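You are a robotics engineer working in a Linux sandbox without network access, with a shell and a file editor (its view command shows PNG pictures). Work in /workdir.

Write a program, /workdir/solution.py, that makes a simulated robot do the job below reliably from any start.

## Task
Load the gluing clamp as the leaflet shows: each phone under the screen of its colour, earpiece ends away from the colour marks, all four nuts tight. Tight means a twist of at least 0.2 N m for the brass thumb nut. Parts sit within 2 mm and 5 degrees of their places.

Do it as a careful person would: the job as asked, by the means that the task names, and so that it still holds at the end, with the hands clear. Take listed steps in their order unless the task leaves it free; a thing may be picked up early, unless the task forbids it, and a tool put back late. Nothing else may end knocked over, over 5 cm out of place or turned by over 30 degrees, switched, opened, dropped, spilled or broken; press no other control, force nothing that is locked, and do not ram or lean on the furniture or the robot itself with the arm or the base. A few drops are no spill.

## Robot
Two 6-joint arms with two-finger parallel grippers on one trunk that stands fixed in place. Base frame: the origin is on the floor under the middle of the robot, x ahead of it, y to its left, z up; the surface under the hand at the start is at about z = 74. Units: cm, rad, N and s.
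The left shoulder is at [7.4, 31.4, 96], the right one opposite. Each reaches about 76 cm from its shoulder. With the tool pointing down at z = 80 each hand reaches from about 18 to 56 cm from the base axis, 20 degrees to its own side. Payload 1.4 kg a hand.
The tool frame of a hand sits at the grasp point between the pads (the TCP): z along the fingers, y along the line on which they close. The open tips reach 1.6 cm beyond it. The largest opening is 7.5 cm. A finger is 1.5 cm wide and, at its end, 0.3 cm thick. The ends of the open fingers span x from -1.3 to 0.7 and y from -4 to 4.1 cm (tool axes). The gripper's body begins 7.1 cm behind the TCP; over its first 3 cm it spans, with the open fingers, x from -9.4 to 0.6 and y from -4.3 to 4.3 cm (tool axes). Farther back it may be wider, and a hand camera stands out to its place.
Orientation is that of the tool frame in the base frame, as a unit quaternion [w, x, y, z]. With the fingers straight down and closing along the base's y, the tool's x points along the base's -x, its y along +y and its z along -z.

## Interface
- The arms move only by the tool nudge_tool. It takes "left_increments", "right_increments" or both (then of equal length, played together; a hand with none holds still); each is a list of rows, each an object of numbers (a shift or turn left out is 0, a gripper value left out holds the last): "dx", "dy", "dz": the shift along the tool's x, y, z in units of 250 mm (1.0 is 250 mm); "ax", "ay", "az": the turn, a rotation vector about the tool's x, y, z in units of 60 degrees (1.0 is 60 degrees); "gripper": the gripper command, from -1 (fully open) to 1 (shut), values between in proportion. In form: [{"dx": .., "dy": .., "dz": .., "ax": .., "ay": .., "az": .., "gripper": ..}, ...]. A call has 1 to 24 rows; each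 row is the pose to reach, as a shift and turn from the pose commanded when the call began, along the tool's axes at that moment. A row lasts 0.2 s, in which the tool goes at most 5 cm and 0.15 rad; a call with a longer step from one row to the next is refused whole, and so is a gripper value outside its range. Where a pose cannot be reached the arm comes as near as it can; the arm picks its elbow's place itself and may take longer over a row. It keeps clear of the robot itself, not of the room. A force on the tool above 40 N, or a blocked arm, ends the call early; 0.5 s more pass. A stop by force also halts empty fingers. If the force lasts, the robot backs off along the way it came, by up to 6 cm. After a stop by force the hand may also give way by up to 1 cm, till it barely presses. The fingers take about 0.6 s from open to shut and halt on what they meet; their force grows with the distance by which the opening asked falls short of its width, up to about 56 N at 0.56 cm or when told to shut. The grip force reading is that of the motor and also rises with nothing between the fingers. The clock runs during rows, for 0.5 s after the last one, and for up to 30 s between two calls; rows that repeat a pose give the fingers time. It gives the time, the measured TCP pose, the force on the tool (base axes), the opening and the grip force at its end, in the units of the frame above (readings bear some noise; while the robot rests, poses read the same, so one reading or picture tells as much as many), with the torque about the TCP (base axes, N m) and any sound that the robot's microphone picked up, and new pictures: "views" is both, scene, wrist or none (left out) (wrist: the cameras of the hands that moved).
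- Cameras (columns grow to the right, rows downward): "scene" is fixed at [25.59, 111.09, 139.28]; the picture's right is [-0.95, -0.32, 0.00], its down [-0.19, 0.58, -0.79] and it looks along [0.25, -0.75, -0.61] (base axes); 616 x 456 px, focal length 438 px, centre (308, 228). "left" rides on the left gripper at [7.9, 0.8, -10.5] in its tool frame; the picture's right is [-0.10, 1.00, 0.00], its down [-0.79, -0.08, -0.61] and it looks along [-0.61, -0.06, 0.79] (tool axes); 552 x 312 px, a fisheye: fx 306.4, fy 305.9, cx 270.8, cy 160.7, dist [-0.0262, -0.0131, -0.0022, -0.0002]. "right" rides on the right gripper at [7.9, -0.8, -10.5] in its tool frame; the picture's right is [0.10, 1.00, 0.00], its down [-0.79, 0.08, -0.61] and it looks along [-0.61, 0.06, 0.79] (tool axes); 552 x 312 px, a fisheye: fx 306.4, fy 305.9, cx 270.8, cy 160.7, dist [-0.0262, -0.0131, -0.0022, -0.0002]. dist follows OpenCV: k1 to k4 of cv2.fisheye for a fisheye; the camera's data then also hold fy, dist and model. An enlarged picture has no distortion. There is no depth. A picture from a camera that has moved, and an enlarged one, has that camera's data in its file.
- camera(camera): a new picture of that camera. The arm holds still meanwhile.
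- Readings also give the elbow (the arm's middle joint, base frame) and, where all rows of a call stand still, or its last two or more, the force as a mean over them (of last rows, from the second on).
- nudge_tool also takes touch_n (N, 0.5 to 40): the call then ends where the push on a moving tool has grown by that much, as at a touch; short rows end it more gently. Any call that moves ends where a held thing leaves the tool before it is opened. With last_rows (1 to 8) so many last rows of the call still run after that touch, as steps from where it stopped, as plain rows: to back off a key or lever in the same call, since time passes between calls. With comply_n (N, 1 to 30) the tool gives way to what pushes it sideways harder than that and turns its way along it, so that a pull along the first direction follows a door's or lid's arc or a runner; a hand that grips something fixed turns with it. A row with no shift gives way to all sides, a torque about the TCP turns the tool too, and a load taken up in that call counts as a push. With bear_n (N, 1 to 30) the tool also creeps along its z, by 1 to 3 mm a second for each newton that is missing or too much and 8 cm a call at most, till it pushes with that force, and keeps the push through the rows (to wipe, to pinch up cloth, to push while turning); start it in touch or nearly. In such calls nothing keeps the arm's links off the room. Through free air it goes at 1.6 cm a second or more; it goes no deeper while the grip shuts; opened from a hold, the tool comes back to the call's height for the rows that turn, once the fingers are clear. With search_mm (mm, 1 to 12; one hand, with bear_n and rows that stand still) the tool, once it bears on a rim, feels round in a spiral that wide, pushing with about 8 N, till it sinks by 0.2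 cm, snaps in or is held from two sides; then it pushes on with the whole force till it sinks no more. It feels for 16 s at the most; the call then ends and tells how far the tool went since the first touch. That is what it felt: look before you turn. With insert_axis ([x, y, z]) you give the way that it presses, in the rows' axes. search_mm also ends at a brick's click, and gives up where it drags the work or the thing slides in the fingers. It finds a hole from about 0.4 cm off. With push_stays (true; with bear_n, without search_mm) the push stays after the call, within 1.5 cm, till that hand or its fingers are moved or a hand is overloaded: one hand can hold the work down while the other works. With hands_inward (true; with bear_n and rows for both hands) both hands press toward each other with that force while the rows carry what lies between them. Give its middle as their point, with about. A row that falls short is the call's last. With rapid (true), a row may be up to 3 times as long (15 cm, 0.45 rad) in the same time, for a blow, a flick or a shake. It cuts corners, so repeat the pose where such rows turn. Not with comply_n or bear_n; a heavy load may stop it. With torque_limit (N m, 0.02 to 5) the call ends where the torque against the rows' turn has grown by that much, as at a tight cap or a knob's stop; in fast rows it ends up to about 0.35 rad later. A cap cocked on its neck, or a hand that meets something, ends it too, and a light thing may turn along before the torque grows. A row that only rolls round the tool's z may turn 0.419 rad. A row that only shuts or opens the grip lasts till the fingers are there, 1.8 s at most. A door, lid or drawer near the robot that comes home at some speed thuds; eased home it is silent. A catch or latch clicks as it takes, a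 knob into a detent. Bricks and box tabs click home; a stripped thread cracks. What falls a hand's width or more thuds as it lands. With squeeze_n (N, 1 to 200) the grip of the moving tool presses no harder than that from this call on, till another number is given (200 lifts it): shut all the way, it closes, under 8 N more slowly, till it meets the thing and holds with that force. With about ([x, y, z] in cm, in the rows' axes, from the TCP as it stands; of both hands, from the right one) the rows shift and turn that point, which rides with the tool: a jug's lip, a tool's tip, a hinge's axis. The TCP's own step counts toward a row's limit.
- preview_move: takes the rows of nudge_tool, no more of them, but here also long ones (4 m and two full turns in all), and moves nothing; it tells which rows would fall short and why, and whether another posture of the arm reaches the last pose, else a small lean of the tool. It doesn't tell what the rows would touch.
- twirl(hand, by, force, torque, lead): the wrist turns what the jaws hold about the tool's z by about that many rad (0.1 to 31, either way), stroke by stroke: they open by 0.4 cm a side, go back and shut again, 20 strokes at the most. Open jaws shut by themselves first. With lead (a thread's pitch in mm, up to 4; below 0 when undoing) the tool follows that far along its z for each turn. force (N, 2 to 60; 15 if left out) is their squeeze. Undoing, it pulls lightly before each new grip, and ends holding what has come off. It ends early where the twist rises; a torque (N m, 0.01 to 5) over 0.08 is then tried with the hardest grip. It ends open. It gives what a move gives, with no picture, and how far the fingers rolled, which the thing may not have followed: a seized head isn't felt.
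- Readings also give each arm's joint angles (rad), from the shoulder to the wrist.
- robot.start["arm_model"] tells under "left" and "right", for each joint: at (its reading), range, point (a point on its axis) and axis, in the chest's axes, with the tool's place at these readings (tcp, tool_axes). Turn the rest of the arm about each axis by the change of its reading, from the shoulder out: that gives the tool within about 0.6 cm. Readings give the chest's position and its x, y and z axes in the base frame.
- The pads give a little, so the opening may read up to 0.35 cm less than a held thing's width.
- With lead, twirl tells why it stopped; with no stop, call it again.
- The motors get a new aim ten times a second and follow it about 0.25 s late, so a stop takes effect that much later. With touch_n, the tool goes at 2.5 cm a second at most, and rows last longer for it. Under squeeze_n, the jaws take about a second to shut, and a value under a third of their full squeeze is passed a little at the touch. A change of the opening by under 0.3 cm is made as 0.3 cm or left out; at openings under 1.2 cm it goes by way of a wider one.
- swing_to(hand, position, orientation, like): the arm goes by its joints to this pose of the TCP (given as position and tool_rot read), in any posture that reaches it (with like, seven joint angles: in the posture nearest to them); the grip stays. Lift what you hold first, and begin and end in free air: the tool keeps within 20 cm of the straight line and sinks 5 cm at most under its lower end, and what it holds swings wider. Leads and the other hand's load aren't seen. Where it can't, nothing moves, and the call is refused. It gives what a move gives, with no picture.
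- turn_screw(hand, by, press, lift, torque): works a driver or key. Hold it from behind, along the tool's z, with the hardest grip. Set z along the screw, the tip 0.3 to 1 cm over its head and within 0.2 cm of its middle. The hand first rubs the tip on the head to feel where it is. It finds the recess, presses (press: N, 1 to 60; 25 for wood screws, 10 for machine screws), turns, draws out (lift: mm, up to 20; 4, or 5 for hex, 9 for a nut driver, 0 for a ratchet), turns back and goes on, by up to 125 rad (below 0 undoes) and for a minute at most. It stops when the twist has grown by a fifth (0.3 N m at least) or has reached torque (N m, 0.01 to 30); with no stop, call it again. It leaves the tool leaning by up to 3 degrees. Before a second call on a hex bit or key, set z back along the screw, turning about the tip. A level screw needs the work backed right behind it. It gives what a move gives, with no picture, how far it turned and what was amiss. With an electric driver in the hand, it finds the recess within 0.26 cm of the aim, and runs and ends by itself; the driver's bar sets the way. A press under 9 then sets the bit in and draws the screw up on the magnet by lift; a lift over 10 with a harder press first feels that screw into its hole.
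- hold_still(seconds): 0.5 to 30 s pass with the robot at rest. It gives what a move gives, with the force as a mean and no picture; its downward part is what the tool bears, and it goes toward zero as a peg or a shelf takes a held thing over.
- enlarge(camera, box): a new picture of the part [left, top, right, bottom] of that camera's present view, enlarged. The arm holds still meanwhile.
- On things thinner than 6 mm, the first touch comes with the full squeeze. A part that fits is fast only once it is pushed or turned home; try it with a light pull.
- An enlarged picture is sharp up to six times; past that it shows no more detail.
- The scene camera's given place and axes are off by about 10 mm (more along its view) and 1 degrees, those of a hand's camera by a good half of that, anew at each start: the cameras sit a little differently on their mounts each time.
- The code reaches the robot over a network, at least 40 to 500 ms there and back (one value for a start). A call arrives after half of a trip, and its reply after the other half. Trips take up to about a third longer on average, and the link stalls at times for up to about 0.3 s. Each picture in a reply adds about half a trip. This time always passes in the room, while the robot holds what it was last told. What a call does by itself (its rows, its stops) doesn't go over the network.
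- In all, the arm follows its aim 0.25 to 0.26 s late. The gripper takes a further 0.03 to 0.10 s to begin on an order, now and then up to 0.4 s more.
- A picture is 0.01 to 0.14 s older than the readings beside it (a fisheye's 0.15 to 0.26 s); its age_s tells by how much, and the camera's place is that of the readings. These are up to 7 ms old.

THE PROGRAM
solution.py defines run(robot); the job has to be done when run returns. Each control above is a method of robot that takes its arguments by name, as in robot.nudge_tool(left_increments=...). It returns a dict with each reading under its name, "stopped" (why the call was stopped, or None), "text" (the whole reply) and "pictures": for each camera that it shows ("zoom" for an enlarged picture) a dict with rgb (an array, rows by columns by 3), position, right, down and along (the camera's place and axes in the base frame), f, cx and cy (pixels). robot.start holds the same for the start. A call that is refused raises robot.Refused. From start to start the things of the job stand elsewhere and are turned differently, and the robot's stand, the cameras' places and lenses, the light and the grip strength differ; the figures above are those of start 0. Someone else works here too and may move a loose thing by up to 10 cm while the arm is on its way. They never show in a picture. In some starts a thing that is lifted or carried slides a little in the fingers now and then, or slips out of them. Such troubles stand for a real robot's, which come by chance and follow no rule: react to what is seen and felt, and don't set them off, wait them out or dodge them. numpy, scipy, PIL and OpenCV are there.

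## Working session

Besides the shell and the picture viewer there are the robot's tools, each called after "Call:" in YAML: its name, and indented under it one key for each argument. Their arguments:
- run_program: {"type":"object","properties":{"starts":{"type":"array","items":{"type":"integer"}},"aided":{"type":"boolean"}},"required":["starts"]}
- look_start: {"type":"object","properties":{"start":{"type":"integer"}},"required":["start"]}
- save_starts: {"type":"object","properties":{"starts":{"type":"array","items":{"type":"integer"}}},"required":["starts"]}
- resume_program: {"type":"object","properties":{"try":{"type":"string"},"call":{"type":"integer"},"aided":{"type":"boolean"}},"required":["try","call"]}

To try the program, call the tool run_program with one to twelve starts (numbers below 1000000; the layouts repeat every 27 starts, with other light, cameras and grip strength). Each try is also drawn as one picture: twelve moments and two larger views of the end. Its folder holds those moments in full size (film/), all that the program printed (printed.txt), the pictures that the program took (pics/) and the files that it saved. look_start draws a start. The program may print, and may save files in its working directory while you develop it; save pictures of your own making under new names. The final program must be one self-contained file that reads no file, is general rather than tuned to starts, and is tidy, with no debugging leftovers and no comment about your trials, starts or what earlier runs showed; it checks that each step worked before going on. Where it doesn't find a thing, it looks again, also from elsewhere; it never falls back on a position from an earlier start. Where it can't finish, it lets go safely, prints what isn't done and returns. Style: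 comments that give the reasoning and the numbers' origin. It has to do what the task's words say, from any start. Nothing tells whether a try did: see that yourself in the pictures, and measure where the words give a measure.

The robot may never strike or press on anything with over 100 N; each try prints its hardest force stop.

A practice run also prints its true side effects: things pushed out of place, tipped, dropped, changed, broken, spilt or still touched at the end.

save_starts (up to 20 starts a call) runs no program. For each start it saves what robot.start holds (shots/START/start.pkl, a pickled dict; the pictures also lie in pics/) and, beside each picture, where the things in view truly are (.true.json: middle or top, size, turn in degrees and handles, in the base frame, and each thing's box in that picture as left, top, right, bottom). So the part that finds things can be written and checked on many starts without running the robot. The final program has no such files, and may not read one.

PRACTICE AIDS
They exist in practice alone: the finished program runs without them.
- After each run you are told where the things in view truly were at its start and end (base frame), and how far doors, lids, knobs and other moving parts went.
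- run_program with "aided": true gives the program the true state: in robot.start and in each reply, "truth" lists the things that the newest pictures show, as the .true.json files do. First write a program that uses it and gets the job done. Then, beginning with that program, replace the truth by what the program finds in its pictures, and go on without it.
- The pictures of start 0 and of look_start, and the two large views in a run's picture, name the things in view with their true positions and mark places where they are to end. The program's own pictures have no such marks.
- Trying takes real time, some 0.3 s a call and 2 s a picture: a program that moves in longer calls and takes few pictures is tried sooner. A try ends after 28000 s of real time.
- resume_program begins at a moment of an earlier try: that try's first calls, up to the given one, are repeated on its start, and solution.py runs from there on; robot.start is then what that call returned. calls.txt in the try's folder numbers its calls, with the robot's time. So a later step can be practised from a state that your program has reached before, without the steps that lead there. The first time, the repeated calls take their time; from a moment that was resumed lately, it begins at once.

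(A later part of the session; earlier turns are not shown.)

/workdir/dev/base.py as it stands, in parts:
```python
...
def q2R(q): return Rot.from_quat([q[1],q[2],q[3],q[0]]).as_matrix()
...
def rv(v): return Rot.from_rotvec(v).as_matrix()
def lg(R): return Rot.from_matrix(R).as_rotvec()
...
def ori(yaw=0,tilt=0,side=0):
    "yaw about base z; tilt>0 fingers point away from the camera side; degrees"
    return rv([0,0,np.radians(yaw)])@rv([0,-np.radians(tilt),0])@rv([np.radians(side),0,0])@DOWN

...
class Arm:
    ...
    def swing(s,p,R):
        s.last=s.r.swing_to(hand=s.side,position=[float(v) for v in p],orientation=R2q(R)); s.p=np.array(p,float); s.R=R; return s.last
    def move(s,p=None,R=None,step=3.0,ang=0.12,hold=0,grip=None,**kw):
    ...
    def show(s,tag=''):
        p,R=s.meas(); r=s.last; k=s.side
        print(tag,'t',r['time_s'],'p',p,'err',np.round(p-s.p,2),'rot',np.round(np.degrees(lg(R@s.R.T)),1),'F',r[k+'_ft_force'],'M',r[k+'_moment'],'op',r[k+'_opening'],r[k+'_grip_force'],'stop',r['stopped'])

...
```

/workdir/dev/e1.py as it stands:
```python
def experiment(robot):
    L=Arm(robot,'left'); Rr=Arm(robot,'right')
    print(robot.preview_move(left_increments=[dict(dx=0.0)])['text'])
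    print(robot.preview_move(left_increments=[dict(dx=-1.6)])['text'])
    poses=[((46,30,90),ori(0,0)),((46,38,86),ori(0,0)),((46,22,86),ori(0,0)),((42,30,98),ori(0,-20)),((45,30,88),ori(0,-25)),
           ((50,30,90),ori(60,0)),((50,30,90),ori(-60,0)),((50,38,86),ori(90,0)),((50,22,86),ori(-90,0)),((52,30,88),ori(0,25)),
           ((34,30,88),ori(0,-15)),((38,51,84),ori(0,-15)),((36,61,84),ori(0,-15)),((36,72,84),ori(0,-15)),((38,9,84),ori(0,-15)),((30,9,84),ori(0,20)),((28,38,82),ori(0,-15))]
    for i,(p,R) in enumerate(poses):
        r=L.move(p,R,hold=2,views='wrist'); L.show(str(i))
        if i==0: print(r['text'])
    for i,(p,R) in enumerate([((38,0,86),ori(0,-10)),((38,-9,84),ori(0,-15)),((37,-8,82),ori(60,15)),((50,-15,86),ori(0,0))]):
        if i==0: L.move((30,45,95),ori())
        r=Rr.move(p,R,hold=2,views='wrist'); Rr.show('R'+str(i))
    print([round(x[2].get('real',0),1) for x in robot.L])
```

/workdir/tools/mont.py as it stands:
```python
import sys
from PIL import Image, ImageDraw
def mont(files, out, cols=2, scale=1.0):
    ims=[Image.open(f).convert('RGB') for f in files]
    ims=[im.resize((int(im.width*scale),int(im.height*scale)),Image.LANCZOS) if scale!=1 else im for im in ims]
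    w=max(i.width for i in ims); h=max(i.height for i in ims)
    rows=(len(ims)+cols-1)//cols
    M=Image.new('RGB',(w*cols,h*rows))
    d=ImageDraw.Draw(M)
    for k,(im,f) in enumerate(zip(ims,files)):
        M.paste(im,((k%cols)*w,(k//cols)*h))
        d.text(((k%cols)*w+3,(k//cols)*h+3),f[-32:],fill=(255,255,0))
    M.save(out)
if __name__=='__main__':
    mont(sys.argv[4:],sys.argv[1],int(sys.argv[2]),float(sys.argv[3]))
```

```bash
cd /workdir; head -42 runs/003_start0/printed.txt; ls runs/003_start0 ; ls runs/003_start0/pics | tr '\n' ' '; cat runs/003_start0/calls.txt | cut -c1-200 | head
```

```text
every row is in reach
left hand would fall short: row 1 (row 1: joint 4 at its end (1 is at the shoulder); short by 23.5 cm and 0.0 rad; no clear posture reaches the last pose from here)
0 t 3.8 p [46.06 30.08 90.43] err [0.06 0.08 0.43] rot [-0.3 -0.8 -0.5] F [-4.3, 0.6, -1.0] M [-0.04, -0.03, -0.05] op 7.49 0.0 stop None
time_s: 3.8
left_position: [46.06, 30.08, 90.43]
left_tool_rot: [0.007, 0.004, 1.0, -0.003]
left_ft_force: [-4.3, 0.6, -1.0]
left_mean force: [-4.39, -0.09, -1.12]
left_moment: [-0.04, -0.03, -0.05]
left_opening: 7.49
left_grip_force: 0.0
left_joint angles: [-0.003, 0.698, 0.0, 1.182, 1.25, 1.566, -0.012]
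left_elbow: [24.99, 30.1, 116.22]
right_position: [26.9, -2.27, 96.28]
right_tool_rot: [-0.004, -0.008, 1.0, 0.008]
right_ft_force: [0.1, 0.2, -0.2]
right_mean force: [0.22, 0.02, -0.09]
right_moment: [0.01, -0.01, 0.0]
right_opening: 7.49
right_grip_force: 0.1
right_joint angles: [0.826, 0.396, 0.0, 1.417, 1.319, 1.555, 0.81]
right_elbow: [14.3, -21.0, 120.39]
left joints allow a turn about the tool's z of: [2.094, -2.094]
chest position: [0.01, -0.01, 96.01]
chest axes: [[1.0, 0.0, 0.0], [0.0, 1.0, 0.0], [0.0, 0.0, 1.0]]
1 t 5.5 p [46.15 37.91 87.12] err [ 0.15 -0.09  1.12] rot [ 0.1 -1.   0.9] F [-0.7, -0.6, 1.5] M [-0.01, 0.0, 0.05] op 7.49 0.1 stop None
2 t 7.8 p [45.84 22.03 86.62] err [-0.16  0.03  0.62] rot [-0.7 -0.7 -0.8] F [-5.0, 0.5, -0.6] M [-0.04, -0.03, -0.04] op 7.49 0.0 stop None
3 t 9.2 p [44.18 25.9  92.37] err [ 2.18 -4.1  -5.63] rot [  0.4 -12.5   1. ] F [-4.4, 0.0, -0.7] M [0.03, -0.08, 0.06] op 7.49 0.0 stop None
4 t 10.5 p [47.49 25.75 86.37] err [ 2.49 -4.25 -1.63] rot [  0.4 -15.9   0. ] F [-5.5, -0.3, -0.6] M [0.03, -0.15, 0.05] op 7.49 0.0 stop None
5 t 13.7 p [50.68 25.67 88.42] err [ 0.68 -4.33 -1.58] rot [ -0.8 -10.8  -1.1] F [4.1, 0.1, 0.6] M [-0.03, 0.02, -0.04] op 7.49 0.0 stop None
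6 t 18.4 p [50.67 26.17 88.2 ] err [ 0.67 -3.83 -1.8 ] rot [ -0.5 -10.8   1.4] F [5.7, -0.1, -0.1] M [-0.05, 0.06, 0.03] op 7.49 0.1 stop None
7 t 23.9 p [51.3  33.94 84.11] err [ 1.3  -4.06 -1.89] rot [  0.2 -10.5  -1.1] F [4.1, 0.0, -0.4] M [0.1, 0.08, -0.04] op 7.49 0.0 stop None
8 t 31.4 p [51.47 18.18 84.55] err [ 1.47 -3.82 -1.45] rot [ -0.4 -11.    1.1] F [4.7, -1.2, -1.0] M [-0.03, 0.01, 0.05] op 7.49 0.0 stop None
9 t 35.3 p [52.88 25.72 86.62] err [ 0.88 -4.28 -1.38] rot [ -0.2 -10.4  -1.4] F [3.0, 0.2, -0.1] M [-0.03, 0.07, -0.03] op 7.49 0.0 stop None
10 t 37.7 p [36.58 26.51 84.15] err [ 2.58 -3.49 -3.85] rot [  0.5 -14.   -0.8] F [1.1, 0.5, 1.3] M [0.04, -0.06, -0.04] op 7.49 0.1 stop None
11 t 40.4 p [40.5  47.15 81.27] err [ 2.5  -3.85 -2.73] rot [  0.7 -13.5   0.7] F [-4.6, -1.7, -0.2] M [0.02, 0.0, 0.04] op 7.49 0.1 stop None
12 t 42.4 p [38.58 57.03 81.15] err [ 2.58 -3.97 -2.85] rot [  0.8 -13.5   0.8] F [-3.5, -3.2, 0.2] M [0.02, -0.02, 0.02] op 7.49 0.1 stop None
13 t 43.9 p [39.04 67.47 80.59] err [ 3.04 -4.53 -3.41] rot [  1.5 -14.1   0.8] F [-0.8, -0.6, 0.3] M [0.05, -0.08, 0.02] op 7.49 0.2 stop None
14 t 49.5 p [40.52  4.07 81.59] err [ 2.52 -4.93 -2.41] rot [ -0.5 -13.9  -0.6] F [-4.6, 3.3, 0.2] M [0.0, -0.04, -0.02] op 7.49 0.1 stop None
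15 t 50.5 p [40.54  4.01 81.62] err [10.54 -4.99 -2.38] rot [-0.3 21.  -0.8] F [0.1, 0.4, 0.4] M [0.03, -0.02, -0.03] op 7.49 0.0 stop None
16 t 53.2 p [38.02 31.73 79.76] err [10.02 -6.27 -2.24] rot [-0.1 18.   1.5] F [-4.7, 0.4, 0.1] M [-0.01, -0.04, 0.07] op 7.49 0.1 stop None
R0 t 56.7 p [3.788e+01 1.000e-02 8.633e+01] err [-0.12  0.01  0.33] rot [-0.4 -1.3 -0.1] F [-6.3, -3.5, -0.3] M [-0.03, -0.07, 0.01] op 7.49 0.0 stop None
calls.txt
film
film.png
log.pkl
pics
printed.txt
solution.py
000_left.json 000_left.png 000_right.json 000_right.png 000_scene.json 000_scene.png 003_left.json 003_left.png 004_left.json 004_left.png 006_left.json 006_left.png 007_left.json 007_left.png 008_left.json 008_left.png 009_left.json 009_left.png 011_left.json 011_left.png 012_left.json 012_left.png 015_left.json 015_left.png 017_left.json 017_left.png 018_left.json 018_left.png 020_left.json 020_left.png 021_left.json 021_left.png 022_left.json 022_left.png 024_left.json 024_left.png 026_left.json 026_left.png 027_left.json 027_left.png 029_right.json 029_right.png 031_right.json 031_right.png 032_right.json 032_right.png 034_right.json 034_right.png 1 0.1 s preview_move
2 0.3 s preview_move
3 3.8 s nudge_tool
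4 5.5 s nudge_tool
5 7.8 s nudge_tool
6 9.2 s nudge_tool
7 10.5 s nudge_tool
8 13.7 s nudge_tool
9 18.4 s nudge_tool
10 23.9 s nudge_tool
```

```bash
cd /workdir; P=runs/003_start0/pics; python3 tools/mont.py tmp/a.png 3 1.15 $P/003_left.png $P/004_left.png $P/007_left.png $P/009_left.png $P/012_left.png $P/017_left.png $P/018_left.png $P/020_left.png $P/021_left.png $P/024_left.png $P/031_right.png $P/032_right.png
python3 - <<'EOF'
import pickle
L=pickle.load(open('/workdir/runs/003_start0/log.pkl','rb'))
for i in (6,7,18): print(L[i][2]['text'][-700:]); print(list(L[i][2].keys()))
EOF
```

```text
t_joint angles: [0.091, 0.784, 0.0, 0.991, 1.496, 1.562, 0.108]
left_elbow: [26.49, 28.1, 114.7]
left hand out of reach, approached as far as the arm can: row 3 (row 3: joint 4 at its end (1 is at the shoulder); short by 1.5 cm and 0.035 rad)
right_position: [26.9, -2.27, 96.28]
right_tool_rot: [-0.004, -0.008, 1.0, 0.008]
right_ft_force: [-0.5, 0.2, -0.6]
right_moment: [0.01, -0.01, 0.01]
right_opening: 7.49
right_grip_force: 0.0
right_joint angles: [0.826, 0.396, 0.0, 1.417, 1.319, 1.555, 0.81]
right_elbow: [14.3, -21.0, 120.39]
left joints allow a turn about the tool's z of: [2.094, -1.92]
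chest position: [0.01, -0.01, 96.01]
chest axes: [[1.0, 0.0, 0.0], [0.0, 1.0, 0.0], [0.0, 0.0, 1.0]]
['stopped', 'text', 'time_s', 'left_position', 'left_tool_rot', 'left_ft_force', 'left_moment', 'left_opening', 'left_grip_force', 'left_joint angles', 'left_elbow', 'left hand out of reach, approached as far as the arm can', 'right_position', 'right_tool_rot', 'right_ft_force', 'right_moment', 'right_opening', 'right_grip_force', 'right_joint angles', 'right_elbow', "left joints allow a turn about the tool's z of", 'chest position', 'chest axes', 'real']
ft_joint angles: [0.089, 1.026, 0.0, 0.796, 1.477, 1.56, 0.091]
left_elbow: [30.5, 27.8, 109.71]
left hand out of reach, approached as far as the arm can: row 3 (row 3: joint 4 at its end (1 is at the shoulder); short by 1.7 cm and 0.017 rad)
right_position: [26.9, -2.27, 96.28]
right_tool_rot: [-0.004, -0.008, 1.0, 0.008]
right_ft_force: [-0.3, 0.1, 0.7]
right_moment: [-0.01, 0.02, -0.01]
right_opening: 7.49
right_grip_force: 0.0
right_joint angles: [0.826, 0.396, 0.0, 1.417, 1.319, 1.555, 0.81]
right_elbow: [14.3, -21.0, 120.39]
left joints allow a turn about the tool's z of: [2.094, -1.92]
chest position: [0.01, -0.01, 96.01]
chest axes: [[1.0, 0.0, 0.0], [0.0, 1.0, 0.0], [0.0, 0.0, 1.0]]
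['stopped', 'text', 'time_s', 'left_position', 'left_tool_rot', 'left_ft_force', 'left_moment', 'left_opening', 'left_grip_force', 'left_joint angles', 'left_elbow', 'left hand out of reach, approached as far as the arm can', 'right_position', 'right_tool_rot', 'right_ft_force', 'right_moment', 'right_opening', 'right_grip_force', 'right_joint angles', 'right_elbow', "left joints allow a turn about the tool's z of", 'chest position', 'chest axes', 'real']
_mean force: [-3.72, 2.15, 0.35]
left_moment: [0.0, -0.04, -0.02]
left_opening: 7.49
left_grip_force: 0.1
left_joint angles: [0.583, 0.908, 0.0, 1.175, 1.072, 1.553, 0.571]
left_elbow: [25.0, 17.5, 112.31]
right_position: [26.89, -2.3, 96.28]
right_tool_rot: [-0.004, -0.008, 1.0, 0.008]
right_ft_force: [0.5, -0.7, 0.7]
right_mean force: [-0.26, -0.14, -0.14]
right_moment: [0.02, 0.0, 0.01]
right_opening: 7.49
right_grip_force: 0.0
right_joint angles: [0.826, 0.396, 0.0, 1.417, 1.321, 1.555, 0.81]
right_elbow: [14.29, -20.99, 120.3]
left joints allow a turn about the tool's z of: [0.0, -1.396]
chest position: [0.01, -0.01, 96.01]
chest axes: [[1.0, 0.0, 0.0], [0.0, 1.0, 0.0], [0.0, 0.0, 1.0]]
['stopped', 'text', 'time_s', 'left_position', 'left_tool_rot', 'left_ft_force', 'left_mean force', 'left_moment', 'left_opening', 'left_grip_force', 'left_joint angles', 'left_elbow', 'right_position', 'right_tool_rot', 'right_ft_force', 'right_mean force', 'right_moment', 'right_opening', 'right_grip_force', 'right_joint angles', 'right_elbow', "left joints allow a turn about the tool's z of", 'chest position', 'chest axes', 'real']
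```

View /workdir/tmp/a.png

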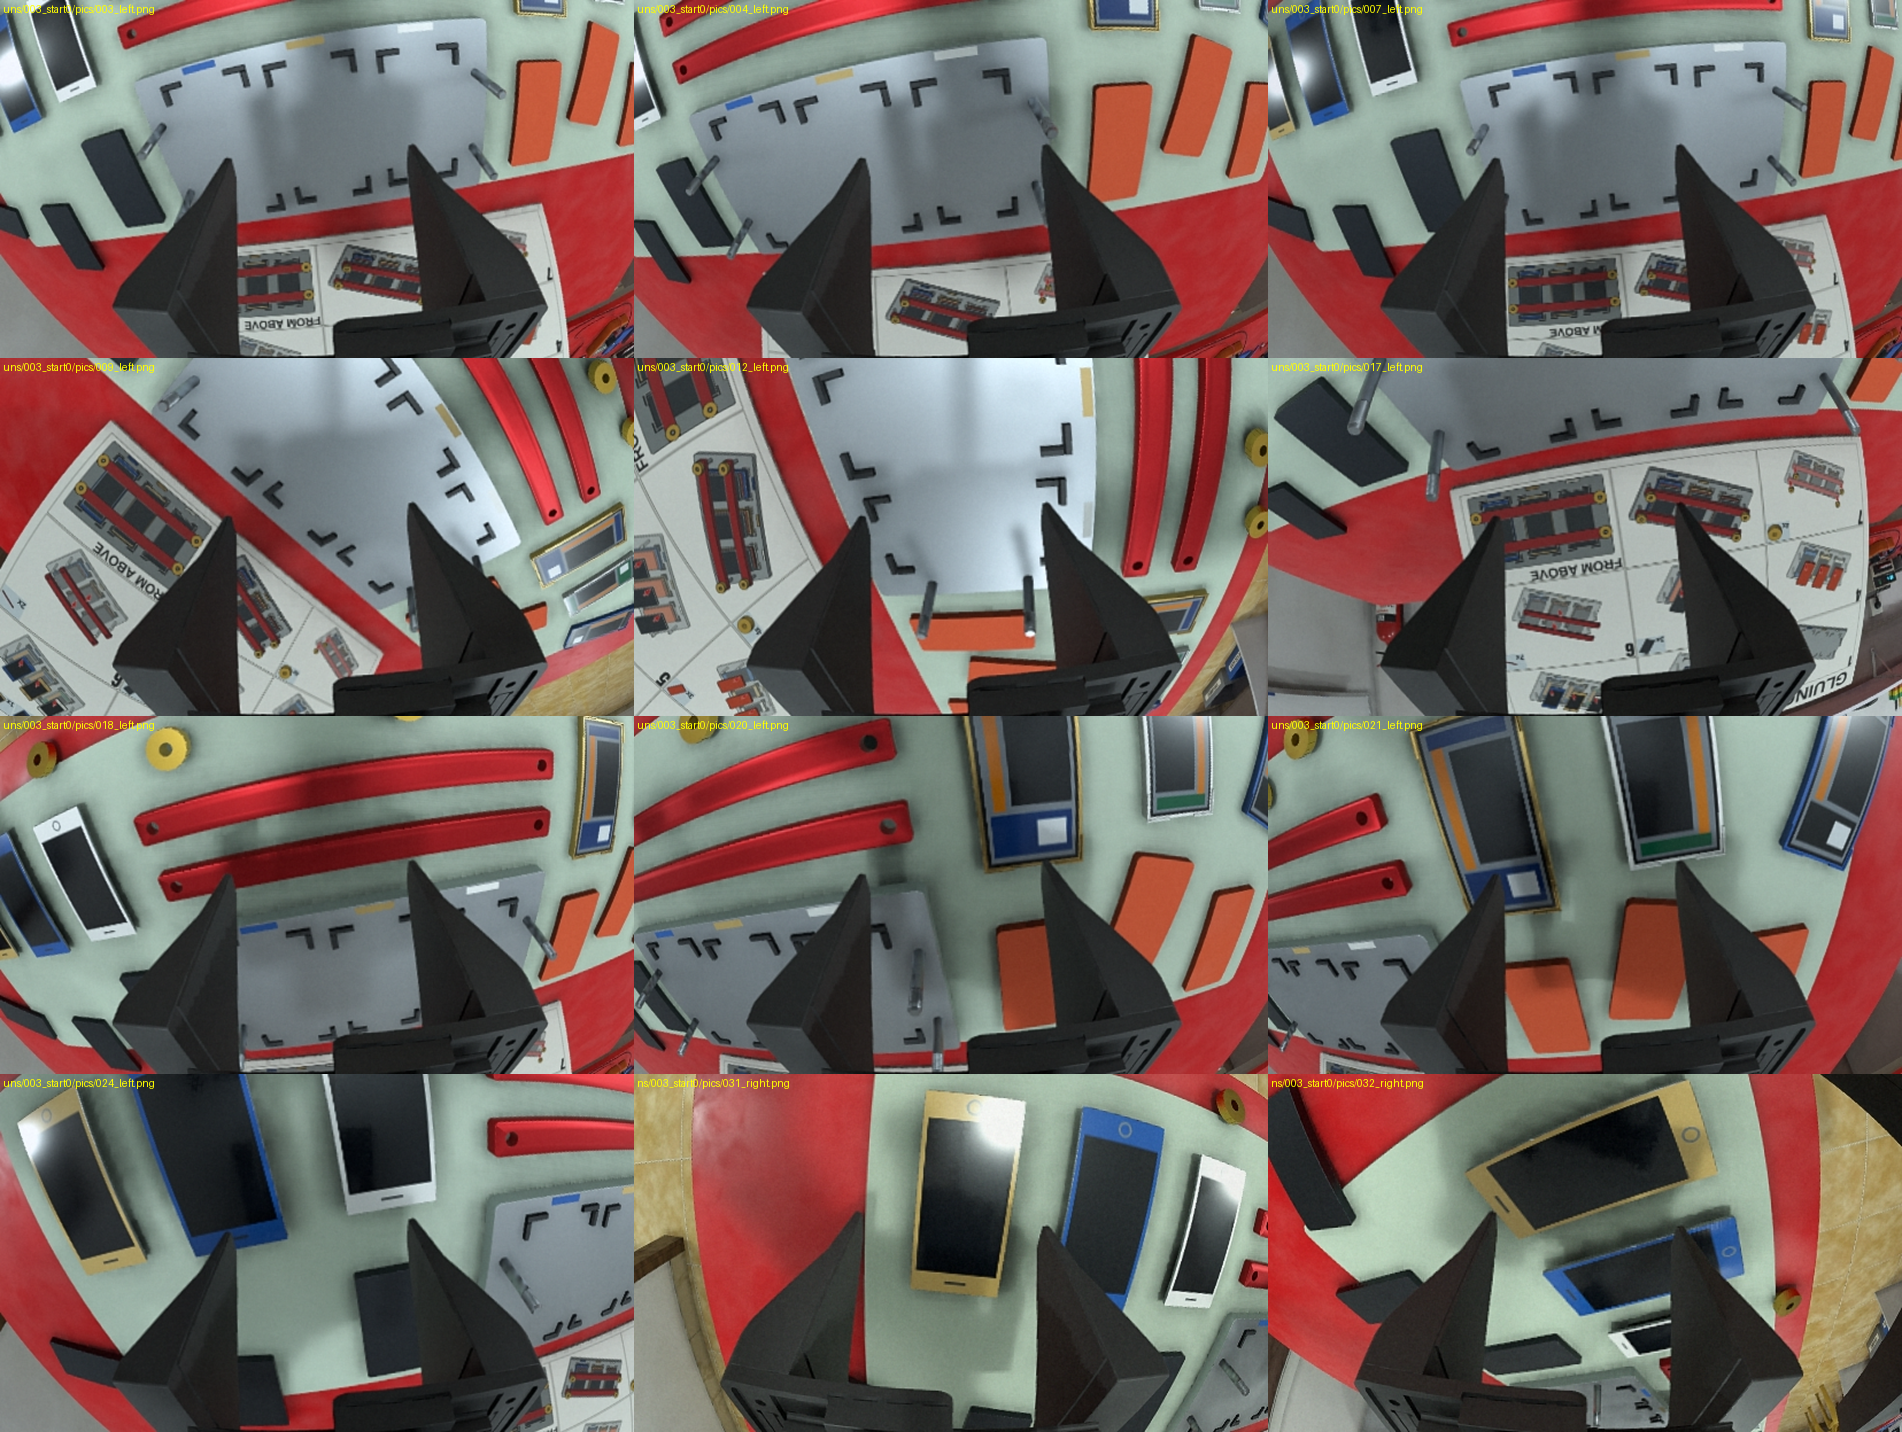

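```bash
cd /workdir; cat > dev/kin.py <<'EOF'
def skew(a): return np.array([[0,-a[2],a[1]],[a[2],0,-a[0]],[-a[1],a[0],0]])
def rod(a,t):
    K=skew(a); return np.eye(3)+np.sin(t)*K+(1-np.cos(t))*K@K
class Kin:
    def __init__(s,start,side):
        m=start['arm_model'][side]; s.use=[i for i,a in enumerate(m['axis']) if np.linalg.norm(a)>0.5]
        C=np.array(start['chest axes']).T; c=np.array(start['chest position'])
        s.at=np.array(m['at'])[s.use]; s.rng=np.array(m['range'])[s.use]
        s.pt=np.array(m['point'])[s.use]@C.T+c
        ax=np.array(m['axis'])[s.use]@C.T; s.ax=ax/np.linalg.norm(ax,axis=1)[:,None]
        s.tcp=C@np.array(m['tcp'])+c; s.R0=Rot.from_matrix(C@np.array(m['tool_axes']).T).as_matrix()
    def fk(s,q,jac=False):
        R=np.eye(3); t=np.zeros(3); A=[];P=[]
        for a,p,d in zip(s.ax,s.pt,q-s.at):
            A.append(R@a); P.append(R@p+t)
            Q=rod(a,d); t=t+R@(p-Q@p); R=R@Q
        p=R@s.tcp+t
        if not jac: return p,R@s.R0
        A=np.array(A);P=np.array(P)
        return p,R@s.R0,np.vstack([np.cross(A,p-P).T,A.T]),P
    def ik(s,p,R,q=None):
        if q is None:
            az=np.arctan2(p[1]-s.pt[0,1],p[0]-s.pt[0,0]); q=np.array([az*s.ax[0,2],0.8,1.3,1.0,1.57,0.])
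            p0,R0=s.fk(q); q[5]=np.clip(lg(R@R0.T)@(R0[:,2])*(s.ax[5]@s.R0[:,2]),-2,2)
        q=q.copy()
        for it in range(60):
            p0,R0,J,_=s.fk(q,True); e=np.r_[p-p0,lg(R@R0.T)*20]; J=J*np.r_[1,1,1,20,20,20][:,None]
            if np.abs(e).max()<2e-3: return q
            d=J.T@np.linalg.solve(J@J.T+0.05*np.eye(6),e); q+=d*min(1,0.3/np.abs(d).max())
            q[2]=max(q[2],0.27)
        return None
    def margin(s,q): 
        return None if q is None else min((q-s.rng[:,0]).min(),(s.rng[:,1]-q).min())
EOF
cat > tmp/t.py <<'EOF'
exec(open('dev/base.py').read()); exec(open('dev/kin.py').read())
np.set_printoptions(suppress=True,precision=3,linewidth=200)
L=pickle.load(open('runs/003_start0/log.pkl','rb'))
for side in ('left','right'):
  K=Kin(L[0][2],side)
  for n,k,r,p in L[3:]:
    if side+'_increments' not in k: continue
    q=np.array(r[side+'_joint angles'])[K.use]
    pp,R=K.fk(q); print(side,q,pp-r[side+'_position'],np.degrees(lg(R@q2R(r[side+'_tool_rot']).T)))
K=Kin(L[0][2],'left')
print(K.fk(np.array([0,0,np.pi/2+0.24,0,np.pi/2,0]),True))
for z in (76,80,84,88,92,96):
  for tilt in (-20,-10,0,10,20,30,40):
    ok=[x for x in np.arange(10,80,0.5) if (lambda m: m is not None and m>0.01)(K.margin(K.ik(np.array([x,30,z]),ori(0,tilt))))]
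    print(z,tilt,(ok[0],ok[-1]) if ok else None,end=' | ')
  print()
EOF
python3 tmp/t.py
```

```text
left [-0.003  0.698  1.182  1.25   1.566 -0.012] [-0.045 -0.002 -0.006] [ 0.074  0.132 -0.054]
left [-0.178  0.747  1.229  1.148  1.569 -0.162] [-0.011 -0.014  0.02 ] [-0.046  0.017  0.003]
left [0.176 0.742 1.258 1.127 1.56  0.162] [ 0.005 -0.033  0.035] [-0.064 -0.035 -0.   ]
left [0.091 0.784 0.991 1.496 1.562 0.108] [ 0.021 -0.023 -0.011] [ 0.004 -0.028 -0.023]
left [0.089 1.026 0.796 1.477 1.56  0.091] [ 0.006 -0.049  0.012] [-0.144 -0.027  0.064]
left [0.007 0.637 1.367 0.951 1.557 1.035] [-0.003 -0.011  0.004] [ 0.033  0.1   -0.015]
left [ 0.168  0.663  1.326  0.963  1.593 -0.859] [ 0.087 -0.018  0.092] [-0.118 -0.102 -0.138]
left [-0.192  0.665  1.511  0.785  1.538  1.361] [ 0.044 -0.081  0.02 ] [-0.013 -0.045 -0.047]
left [0.08  0.74  1.271 0.89  1.574 0.119] [-0.025 -0.009 -0.021] [-0.048  0.054  0.06 ]
left [ 0.363  0.744  1.36   0.86   1.634 -1.196] [-0.045  0.053 -0.046] [ 0.107  0.168 -0.046]
left [0.099 0.469 1.782 0.274 1.613 0.063] [-0.001  0.036  0.055] [-0.102 -0.016  0.122]
left [0.105 0.442 1.855 0.864 1.58  0.093] [-0.021 -0.002  0.001] [ 0.061  0.02  -0.001]
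left [-0.408  0.747  1.478  0.935  1.59  -0.394] [ 0.074 -0.036  0.052] [ 0.03  -0.092 -0.007]
left [-0.623  0.874  1.257  1.026  1.595 -0.609] [ 0.006 -0.046 -0.032] [-0.066  0.029 -0.12 ]
left [-0.778  1.384  0.284  1.47   1.599 -0.759] [-0.012 -0.043 -0.021] [-0.068  0.054  0.066]
left [0.583 0.908 1.175 1.072 1.553 0.571] [-0.021 -0.034 -0.039] [0.021 0.052 0.011]
left [0.585 0.908 1.173 1.073 1.555 0.572] [-0.043 -0.041 -0.03 ] [ 0.087  0.056 -0.048]
left [-0.045  1.117  1.105  1.496  1.581 -0.014] [ 0.013 -0.071  0.003] [-0.04   0.035  0.066]
left [-0.051  1.115  1.096  1.497  1.587 -0.028] [-0.009  0.005  0.04 ] [-0.034 -0.06  -0.012]
right [0.661 1.038 0.771 1.457 1.482 0.658] [-0.026  0.006  0.027] [ 0.     0.024 -0.031]
right [0.482 0.946 1.126 1.34  1.47  0.48 ] [ 0.038 -0.021 -0.018] [ 0.005 -0.059  0.022]
right [ 0.611  0.524  1.836  0.578  1.478 -0.403] [-0.055  0.007 -0.031] [-0.095  0.056 -0.061]
right [0.304 1.086 0.623 1.41  1.557 0.29 ] [-0.016  0.    -0.031] [-0.005  0.136  0.01 ]
(array([ 55.521,  29.985, 112.428]), array([[-0.238, -0.   ,  0.971],
       [-0.   ,  1.   , -0.   ],
       [-0.971, -0.   , -0.238]]), array([[ -0.005,  16.418,  -9.978,  -9.986,   0.007,   0.   ],
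       [-49.511,   0.   ,  -0.   ,  -0.   ,  16.624,  -4.403],
       [ -0.   , -47.517, -47.519, -22.289,  -0.002,   0.002],
       [  0.   ,  -0.   ,  -0.   ,  -0.   ,   0.238,  -0.971],
       [  0.   ,   1.   ,   1.   ,   1.   ,   0.   ,   0.   ],
       [ -1.   ,   0.   ,  -0.   ,  -0.   ,   0.971,   0.238]]), array([[  6.01 ,  29.99 ,  91.92 ],
       [  8.004,  29.987,  96.01 ],
       [  8.003,  29.987, 122.406],
       [ 33.233,  29.988, 122.414],
       [ 41.359,  29.992, 124.493],
       [ 43.851,  29.988, 119.816]]))
76 -20 (np.float64(10.0), np.float64(46.5)) | 76 -10 (np.float64(10.0), np.float64(51.0)) | 76 0 (np.float64(11.5), np.float64(55.0)) | 76 10 (np.float64(15.5), np.float64(59.0)) | 76 20 (np.float64(20.0), np.float64(63.5)) | 76 30 (np.float64(24.5), np.float64(67.5)) | 76 40 (np.float64(29.0), np.float64(71.5)) | 
80 -20 (np.float64(10.0), np.float64(45.0)) | 80 -10 (np.float64(10.0), np.float64(50.0)) | 80 0 (np.float64(10.0), np.float64(54.5)) | 80 10 (np.float64(10.5), np.float64(58.5)) | 80 20 (np.float64(15.5), np.float64(63.0)) | 80 30 (np.float64(21.5), np.float64(67.0)) | 80 40 (np.float64(27.5), np.float64(71.0)) | 
84 -20 (np.float64(10.0), np.float64(43.5)) | 84 -10 (np.float64(10.0), np.float64(49.0)) | 84 0 (np.float64(10.0), np.float64(53.5)) | 84 10 (np.float64(10.0), np.float64(57.5)) | 84 20 (np.float64(10.0), np.float64(62.0)) | 84 30 (np.float64(13.5), np.float64(66.5)) | 84 40 (np.float64(18.0), np.float64(70.5)) | 
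88 -20 (np.float64(10.0), np.float64(40.5)) | 88 -10 (np.float64(10.0), np.float64(46.5)) | 88 0 (np.float64(10.0), np.float64(52.0)) | 88 10 (np.float64(10.0), np.float64(56.5)) | 88 20 (np.float64(10.0), np.float64(61.0)) | 88 30 (np.float64(11.0), np.float64(65.5)) | 88 40 (np.float64(16.0), np.float64(69.5)) | 
92 -20 (np.float64(10.0), np.float64(36.5)) | 92 -10 (np.float64(10.0), np.float64(43.5)) | 92 0 (np.float64(10.0), np.float64(49.5)) | 92 10 (np.float64(10.0), np.float64(55.0)) | 92 20 (np.float64(10.0), np.float64(59.5)) | 92 30 (np.float64(10.0), np.float64(64.0)) | 92 40 (np.float64(13.5), np.float64(68.5)) | 
96 -20 (np.float64(12.0), np.float64(29.0)) | 96 -10 (np.float64(11.0), np.float64(38.5)) | 96 0 (np.float64(10.5), np.float64(46.5)) | 96 10 (np.float64(10.0), np.float64(52.5)) | 96 20 (np.float64(10.0), np.float64(57.5)) | 96 30 (np.float64(10.0), np.float64(62.0)) | 96 40 (np.float64(10.0), np.float64(67.0)) | 
```

```bash
cd /workdir; cat > dev/arm2.py <<'EOF'
class Arm2(Arm):
    def __init__(s,robot,side):
        Arm.__init__(s,robot,side); s.K=Kin(robot.start,side)
    def ok(s,p,R):
        m=s.K.margin(s.K.ik(np.array(p,float),R)); return m is not None and m>0.02
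    def path(s,poses,grip=None,**kw):
        while poses:
            part,poses=poses[:24],poses[24:]
            rows=[]
            for p,R in part:
                a=s.R.T@(p-s.p)/25; b=lg(s.R.T@R)/(np.pi/3)
                row=dict(dx=float(a[0]),dy=float(a[1]),dz=float(a[2]),ax=float(b[0]),ay=float(b[1]),az=float(b[2]))
                if grip is not None: row['gripper']=float(grip)
                rows.append(row)
            k=dict(kw)
            if poses: k.pop('views',None)
            s.last=s.r.nudge_tool(**{s.side+'_increments':rows},**k); s.p,s.R=part[-1]
            for key in s.last:
                if 'reach' in key: print('!!',key,s.last[key])
            if s.last['stopped']: print('!! stopped',s.last['stopped']); break
        return s.last
    def jmove(s,p,R,hold=2,step=3.5,**kw):
        p=np.array(p,float)
        if not s.ok(p,R): print('unreachable',p); return None
        q0=s.K.ik(s.p,s.R); q1=s.K.ik(p,R)
        P=[s.K.fk(q0+(q1-q0)*t) for t in np.linspace(0,1,9)]
        n=int(np.ceil(8*max(max(np.linalg.norm(a[0]-b[0])/step,np.linalg.norm(lg(a[1].T@b[1]))/0.12) for a,b in zip(P,P[1:]))+1e-9))
        n=max(n,1)
        return s.path([s.K.fk(q0+(q1-q0)*t) for t in np.arange(1,n)/n]+[(p,R)]*(1+hold),**kw)
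    def zoom(s,box): return s.r.enlarge(camera=s.side,box=[int(v) for v in box])
EOF
cat > dev/e2.py <<'EOF'
def experiment(robot):
    L=Arm2(robot,'left'); Rr=Arm2(robot,'right')
    L.swing((30,45,92),ori()); L.show('sw')
    def look(A,p,R,boxes=()):
        r=A.jmove(p,R,views='wrist'); A.show(str(len(robot.L)-1))
        if r is None: return
        for b in boxes: A.zoom(b)
    top=[(0,0,190,130),(180,0,370,130),(360,0,550,130)]
    mid=[(190,90,370,220)]
    look(L,(46,30,88),ori(0,0),[(90,20,270,150),(250,0,450,140),(190,100,370,230),(90,100,230,200),(350,30,480,180)])
    look(L,(50,38,84),ori(0,0),[(150,0,400,130),(190,90,370,220)])
    look(L,(50,22,84),ori(0,0),[(150,0,400,130),(190,90,370,220)])
    look(L,(51,34,86),ori(90,0),top+mid)
    look(L,(51,26,86),ori(-90,0),top+mid)
    look(L,(40,30,86),ori(0,0),top)
    look(L,(30,30,84),ori(0,0),top)
    look(L,(38,51,85),ori(0,0),[(170,0,380,190)])
    look(L,(38,51,80),ori(60,20),[(100,0,450,200),(190,40,370,170)])
    look(L,(37,61,85),ori(0,0),[(170,0,380,190)])
    look(L,(38,72,85),ori(-20,0),[(170,0,380,190)])
    look(L,(48,51,85),ori(0,0),[(170,0,380,190)])
    look(L,(38,30,90),ori(0,0))
    look(L,(38,9,85),ori(0,0),[(170,0,380,190)])
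    look(L,(32,9,81),ori(0,35),[(170,80,380,230)])
    look(L,(30,40,92),ori(0,0))
    # friction: slow ramps with reversals
    L.swing((48,30,86),ori(0,5))
    for ax in range(3):
        for d in [0.3]*5+[-0.3]*10+[0.3]*5:
            v=np.zeros(3); v[ax]=d
            L.path([(L.p+v,L.R)]*2); L.show('f%d'%ax)
    for ax in range(3):
        for d in [1]*4+[-1]*8+[1]*4:
            v=np.zeros(3); v[ax]=np.radians(d)
            L.path([(L.p,rv(v)@L.R)]*2); L.show('r%d'%ax)
EOF
cat dev/base.py dev/kin.py dev/arm2.py dev/e2.py > solution.py
```

```text
(no output)
```

Call:
run_program:
  starts: [0]

```text
start 0: the program ran to its end; ended at 169 s after 156 calls; force stops 0; side effects: none; picture: runs/004_start0/film.png
truly, at the start (base frame, cm): gluing clamp bed middle [51.7, 30.0, 77.6], turned -90.0 degrees; open white phone middle [35.2, 60.7, 74.8], turned 94.0 degrees; white replacement screen middle [37.1, 9.0, 75.4], turned -90.0 degrees; orange foam pad middle [53.3, 69.0, 74.8], turned -90.0 degrees; black platen middle [53.3, 9.0, 74.8], turned -90.0 degrees; open gold phone middle [37.1, 51.0, 74.8], turned -90.0 degrees; gold replacement screen middle [37.1, -9.0, 75.4], turned -90.0 degrees; orange foam pad middle [49.4, 59.3, 74.8], turned -102.0 degrees; black platen middle [59.9, -4.4, 74.8], turned 83.0 degrees; open blue phone middle [35.8, 73.0, 74.8], turned -110.0 degrees; blue replacement screen middle [37.1, 0.0, 75.4], turned -90.0 degrees; orange foam pad middle [53.3, 51.0, 74.8], turned -90.0 degrees; black platen middle [54.3, -18.8, 74.6], turned 160.0 degrees; red clamp bar middle [39.5, 30.0, 74.9], turned -90.0 degrees; red clamp bar middle [34.9, 30.0, 74.9], turned -90.0 degrees; brass thumb nut middle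 [28.2, 40.0, 75.1], turned -109.0 degrees
truly, at the end (base frame, cm): gluing clamp bed middle [51.7, 30.0, 77.6], turned -90.0 degrees; open white phone middle [35.2, 60.7, 74.8], turned 94.0 degrees; white replacement screen middle [37.1, 9.0, 75.4], turned -90.0 degrees; orange foam pad middle [53.3, 69.0, 74.8], turned -90.0 degrees; black platen middle [53.3, 9.0, 74.8], turned -90.0 degrees; open gold phone middle [37.1, 51.0, 74.8], turned -90.0 degrees; gold replacement screen middle [37.1, -9.0, 75.4], turned -90.0 degrees; orange foam pad middle [49.4, 59.3, 74.8], turned -102.0 degrees; black platen middle [59.9, -4.4, 74.8], turned 83.0 degrees; open blue phone middle [35.8, 73.0, 74.8], turned -110.0 degrees; blue replacement screen middle [37.1, 0.0, 75.4], turned -90.0 degrees; orange foam pad middle [53.3, 51.0, 74.8], turned -90.0 degrees; black platen middle [54.3, -18.8, 74.6], turned 160.0 degrees; red clamp bar middle [39.5, 30.0, 74.9], turned -90.0 degrees; red clamp bar middle [34.9, 30.0, 74.9], turned -90.0 degrees; brass thumb nut middle [28.2, 40.0, 75.1], turned -109.0 degrees
 85.91] err [-0.11  0.02 -0.09] rot [-0.4 -0.7 -0.3] F [-3.6, 0.4, -0.7] M [-0.01, -0.03, -0.08] op 7.49 0.1 stop None
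r1 t 151.4 p [48.06 30.02 86.49] err [0.06 0.02 0.49] rot [-0.4 -1.3 -0.2] F [-4.4, 0.6, -0.7] M [-0.04, -0.02, -0.05] op 7.49 0.0 stop None
r2 t 152.5 p [47.99 30.   86.52] err [-0.01  0.    0.52] rot [-0.5 -0.8 -0.8] F [-5.2, -0.3, -0.9] M [-0.04, 0.01, -0.05] op 7.49 0.1 stop None
r2 t 153.6 p [48.02 29.98 86.53] err [ 0.02 -0.02  0.53] rot [-0.5 -0.9 -0.9] F [-3.0, -0.2, -0.5] M [-0.03, 0.0, -0.06] op 7.49 0.0 stop None
r2 t 154.7 p [48.04 30.01 86.54] err [0.04 0.01 0.54] rot [-0.5 -1.  -1.1] F [-1.7, 0.2, 0.4] M [-0.03, 0.03, -0.04] op 7.49 0.0 stop None
r2 t 155.8 p [48.04 29.94 86.55] err [ 0.04 -0.06  0.55] rot [-0.3 -0.9 -0.8] F [-0.9, -0.3, -0.5] M [-0.01, 0.02, -0.05] op 7.49 0.0 stop None
r2 t 156.8 p [48.04 29.95 86.55] err [ 0.04 -0.05  0.55] rot [-0.5 -0.9  0.2] F [-2.2, 0.3, 0.1] M [-0.04, 0.01, 0.0] op 7.49 0.1 stop None
r2 t 157.9 p [48.04 29.95 86.54] err [ 0.04 -0.05  0.54] rot [-0.5 -1.   1. ] F [-2.4, 0.9, -0.1] M [-0.03, 0.02, 0.0] op 7.49 0.1 stop None
r2 t 159.0 p [48.04 29.98 86.54] err [ 0.04 -0.02  0.54] rot [-0.4 -1.   0.8] F [-0.1, 1.0, -0.2] M [-0.03, 0.02, 0.02] op 7.49 0.0 stop None
r2 t 160.1 p [48.05 30.02 86.53] err [0.05 0.02 0.53] rot [-0.3 -1.   1.1] F [-0.7, 0.4, 0.3] M [-0.01, 0.0, 0.05] op 7.49 0.1 stop None
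r2 t 161.1 p [48.04 30.06 86.52] err [0.04 0.06 0.52] rot [-0.2 -0.8  1.2] F [-0.9, 0.6, 0.2] M [-0.03, -0.01, 0.01] op 7.49 0.0 stop None
r2 t 162.2 p [48.   30.14 86.5 ] err [0.   0.14 0.5 ] rot [-0.1 -0.8  1.2] F [-3.7, 0.8, 0.1] M [-0.04, -0.05, 0.06] op 7.49 0.1 stop None
r2 t 163.2 p [48.03 30.19 86.51] err [0.03 0.19 0.51] rot [-0.1 -0.8  1.3] F [-1.7, 0.9, 0.2] M [-0.01, -0.01, 0.04] op 7.49 0.1 stop None
r2 t 164.3 p [48.02 30.24 86.5 ] err [0.02 0.24 0.5 ] rot [-0.  -0.9  1.4] F [-4.2, 0.8, 0.6] M [0.04, 0.02, 0.04] op 7.49 0.1 stop None
r2 t 165.3 p [48.02 30.23 86.51] err [0.02 0.23 0.51] rot [-0.  -0.9  0.4] F [-4.3, -0.3, -0.3] M [0.03, -0.04, 0.05] op 7.49 0.1 stop None
r2 t 166.4 p [48.   30.23 86.55] err [0.   0.23 0.55] rot [ 0.1 -0.7 -0.5] F [-4.4, 0.9, -0.9] M [0.03, -0.06, -0.03] op 7.49 0.1 stop None
r2 t 167.5 p [48.02 30.19 86.58] err [0.02 0.19 0.58] rot [-0.2 -0.7 -0.7] F [-0.8, 0.7, 0.4] M [0.0, 0.02, -0.06] op 7.49 0.1 stop None
r2 t 168.5 p [48.04 30.1  86.56] err [0.04 0.1  0.56] rot [-0.1 -0.8 -0.8] F [-1.8, 0.0, 0.8] M [0.01, -0.01, -0.05] op 7.49 0.0 stop None
```

```bash
cd /workdir; head -17 runs/004_start0/printed.txt | cut -c1-130;  ls runs/004_start0/pics/*.png | xargs -n1 basename | tr '\n' ' '
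cat > tmp/t.py <<'EOF'
exec(open('dev/base.py').read()); exec(open('dev/kin.py').read())
np.set_printoptions(suppress=True,precision=3,linewidth=200)
L=pickle.load(open('runs/004_start0/log.pkl','rb'))
K=Kin(L[0][2],'left')
print([round(x[2].get('real',0),1) for x in L])
p=R=None; out=[]
for n,k,r,pics in L[1:]:
    if n=='swing_to': p=np.array(k['position']); R=q2R(k['orientation'])
    elif n=='nudge_tool':
        w=k['left_increments'][-1]; p=p+R@np.array([w['dx'],w['dy'],w['dz']])*25; R=R@rv(np.array([w['ax'],w['ay'],w['az']])*np.pi/3)
    else: continue
    qc=K.ik(p,R); q=np.array(r['left_joint angles'])[K.use]; q2=K.ik(np.array(r['left_position']),q2R(r['left_tool_rot']),q)
    out.append(np.r_[qc,q2,r['left_position'],p])
out=np.array(out)
import matplotlib; matplotlib.use('Agg'); import matplotlib.pyplot as plt
f,a=plt.subplots(6,2,figsize=(16,11))
for j in range(6):
    a[j,0].plot(np.degrees(out[17:,j]),'.-'); a[j,0].plot(np.degrees(out[17:,6+j]),'.-'); a[j,1].plot(np.degrees(out[:,6+j]-out[:,j]),'.-'); a[j,1].grid()
plt.tight_layout(); plt.savefig('tmp/a.png')
EOF
python3 tmp/t.py
```

```text
sw t 1.0 p [29.62 45.05 92.58] err [-0.38  0.05  0.58] rot [-0.3  0.5 -2.4] F [1.0, 0.6, 0.9] M [0.0, 0.03, -0.05] op 7.49 0.1 sto
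2 t 3.7 p [46.06 29.92 88.57] err [ 0.06 -0.08  0.57] rot [-0.6 -1.1 -0.6] F [-4.6, -0.1, -1.1] M [-0.01, -0.06, -0.06] op 7.49 0.
8 t 6.8 p [50.03 37.86 84.63] err [ 0.03 -0.14  0.63] rot [-0.2 -1.3  1. ] F [-7.1, -1.0, 0.2] M [-0.01, -0.01, 0.02] op 7.49 0.0 
11 t 9.5 p [50.06 21.83 84.74] err [ 0.06 -0.17  0.74] rot [-0.9 -1.  -0.8] F [-6.0, 1.3, -0.2] M [-0.01, -0.04, -0.03] op 7.49 0.
14 t 13.9 p [50.5  33.59 84.8 ] err [-0.5  -0.41 -1.2 ] rot [-0.8  1.9 -1.1] F [2.6, -0.1, -0.3] M [-0.02, 0.01, -0.04] op 7.49 0.
20 t 22.1 p [50.41 26.2  84.84] err [-0.59  0.2  -1.16] rot [-0.2  1.9  1.5] F [-1.7, -0.1, -2.6] M [0.01, 0.0, 0.03] op 7.49 0.1 
25 t 27.1 p [39.76 29.61 85.35] err [-0.24 -0.39 -0.65] rot [-0.3  1.8 -1.4] F [2.5, 0.9, -0.7] M [-0.03, 0.01, -0.03] op 7.49 0.1
29 t 29.7 p [29.9  29.8  83.76] err [-0.1  -0.2  -0.24] rot [-0.3  1.5 -1.3] F [2.5, -0.3, -0.3] M [-0.03, 0.02, -0.07] op 7.49 0.
33 t 33.2 p [37.78 50.92 85.58] err [-0.22 -0.08  0.58] rot [ 0.7 -0.8  0.9] F [-3.7, -3.1, 0.2] M [0.06, -0.02, 0.06] op 7.49 0.1
35 t 36.6 p [37.93 50.46 79.19] err [-0.07 -0.54 -0.81] rot [-1.3  1.3 -1.5] F [2.3, 1.8, -0.6] M [-0.06, 0.03, -0.04] op 7.49 0.1
38 t 40.2 p [37.18 60.96 85.66] err [ 0.18 -0.04  0.66] rot [ 1.4 -0.3  0.6] F [-3.3, -3.9, -0.2] M [0.06, 0.02, 0.06] op 7.49 0.1
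unreachable [38. 72. 85.]
39 t 40.2 p [37.18 60.96 85.66] err [ 0.18 -0.04  0.66] rot [ 1.4 -0.3  0.6] F [-3.3, -3.9, -0.2] M [0.06, 0.02, 0.06] op 7.49 0.1
40 t 42.6 p [48.16 51.21 85.56] err [0.16 0.21 0.56] rot [ 0.8 -0.5 -1. ] F [-5.7, -1.7, -0.7] M [0.05, 0.0, -0.06] op 7.49 0.0 st
42 t 45.6 p [37.96 30.13 89.41] err [-0.04  0.13 -0.59] rot [-0.1  1.4 -0.7] F [3.2, 0.8, 0.8] M [0.03, 0.06, -0.06] op 7.49 0.1 s
43 t 48.1 p [37.43  9.06 85.68] err [-0.57  0.06  0.68] rot [-0.3  0.6 -0.9] F [-4.0, 1.0, 0.0] M [-0.04, 0.06, -0.03] op 7.49 0.0
!! left hand out of reach, approached as far as the arm can row 1 (row 1: the arm would meet the other arm; short by 0.4 cm and 0.
000_left.png 000_right.png 000_scene.png 002_left.png 003_zoom.png 004_zoom.png 005_zoom.png 006_zoom.png 007_zoom.png 008_left.png 010_zoom.png 011_zoom.png 012_left.png 013_zoom.png 014_zoom.png 015_left.png 017_zoom.png 018_zoom.png 019_zoom.png 020_zoom.png 023_left.png 024_zoom.png 025_zoom.png 026_zoom.png 027_zoom.png 028_left.png 030_zoom.png 031_zoom.png 032_zoom.png 033_left.png 034_zoom.png 035_zoom.png 036_zoom.png 037_left.png 039_zoom.png 040_left.png 041_zoom.png 042_zoom.png 043_left.png 045_zoom.png 046_left.png 047_zoom.png 048_left.png 050_left.png 051_zoom.png 052_left.png 053_zoom.png 054_left.png [0, 0.6, 2.0, 0.6, 0.6, 0.6, 0.5, 0.6, 1.4, 0.6, 0.6, 1.6, 0.6, 0.5, 2.6, 0.6, 0.6, 0.6, 0.6, 2.9, 1.6, 0.6, 0.6, 0.5, 0.6, 2.5, 0.6, 0.6, 0.6, 1.5, 0.6, 0.6, 0.6, 1.9, 0.6, 2.1, 0.6, 0.6, 2.1, 0.6, 1.6, 0.6, 1.9, 1.8, 0.6, 1.2, 0.6, 1.7, 0.7, 0.6, 0.6, 0.6, 0.6, 0.7, 0.5, 0.6, 0.6, 0.5, 0.7, 0.6, 0.6, 0.6, 0.5, 0.7, 0.6, 0.6, 0.6, 0.6, 0.7, 0.5, 0.6, 0.6, 0.5, 0.7, 0.6, 0.5, 0.6, 0.6, 0.7, 0.6, 0.6, 0.6, 0.6, 0.7, 0.5, 0.5, 0.5, 0.5, 0.7, 0.6, 0.6, 0.6, 0.5, 0.7, 0.5, 0.6, 0.5, 0.5, 0.7,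 0.5, 0.5, 0.6, 0.6, 0.5, 0.7, 0.5, 0.5, 0.6, 0.5, 0.6, 0.7, 0.5, 0.6, 0.6, 0.6, 0.6, 0.8, 0.6, 0.6, 0.6, 0.7, 0.6, 0.7, 0.8, 0.7, 0.6, 0.6, 0.6, 0.6, 0.6, 0.8, 0.7, 0.7, 0.7, 0.8, 0.8, 0.7, 0.9, 0.7, 0.7, 0.7, 0.6, 0.6, 0.6, 0.6, 0.8, 0.6, 0.6, 0.6, 0.7, 0.7, 0.6, 0.6, 0.8, 0.6, 0.6, 0.6]Traceback (most recent call last):
  File "/workdir/tmp/t.py", line 15, in <module>
    import matplotlib; matplotlib.use('Agg'); import matplotlib.pyplot as plt
    ^^^^^^^^^^^^^^^^^
ModuleNotFoundError: No module named 'matplotlib'
```

```bash
cd /workdir; cat > tools/plot.py <<'EOF'
import cv2, numpy as np
def panel(series,w=700,h=150,title=''):
    im=np.full((h,w,3),255,np.uint8); cols=[(200,0,0),(0,0,220),(0,150,0),(150,0,150),(0,150,150),(90,90,90)]
    S=[(np.arange(len(s)),np.asarray(s)) if not isinstance(s,tuple) else (np.asarray(s[0]),np.asarray(s[1])) for s in series]
    x0=min(s[0].min() for s in S);x1=max(s[0].max() for s in S);y0=min(s[1].min() for s in S);y1=max(s[1].max() for s in S)
    f=lambda x,y:(int(45+(x-x0)/(x1-x0+1e-9)*(w-55)),int(h-12-(y-y0)/(y1-y0+1e-9)*(h-24)))
    for y in np.linspace(y0,y1,5):
        cv2.line(im,f(x0,y),f(x1,y),(220,220,220)); cv2.putText(im,'%.2f'%y,(0,f(x0,y)[1]+4),0,0.38,(0,0,0))
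    if y0<0<y1: cv2.line(im,f(x0,0),f(x1,0),(120,120,120))
    for (X,Y),c,s in zip(S,cols,series):
        P=[f(x,y) for x,y in zip(X,Y)]
        if not isinstance(s,tuple):
            for a,b in zip(P,P[1:]): cv2.line(im,a,b,c)
        for a in P: cv2.circle(im,a,2,c,-1)
    cv2.putText(im,title+' x %.2f..%.2f'%(x0,x1),(60,10),0,0.4,(0,0,0))
    return im
def save(grid,out): cv2.imwrite(out,np.vstack([np.hstack(r) for r in grid]))
EOF
sed -i '/^import matplotlib/,$d' tmp/t.py; sed -i '/real/d' tmp/t.py; cat >> tmp/t.py <<'EOF'
import sys; sys.path.insert(0,'tools'); from plot import *
save([[panel([np.degrees(out[17:,j]),np.degrees(out[17:,6+j])],title='q%d'%j),panel([np.degrees(out[:,6+j]-out[:,j])])] for j in range(6)],'tmp/a.png')
EOF
python3 tmp/t.py; P=runs/004_start0/pics;  python3 tools/mont.py tmp/b.png 3 1 $P/003_zoom.png $P/004_zoom.png $P/010_zoom.png $P/020_zoom.png $P/035_zoom.png $P/039_zoom.png $P/041_zoom.png $P/042_zoom.png $P/045_zoom.png $P/047_zoom.png $P/051_zoom.png $P/053_zoom.png
```

```text
(no output)
```

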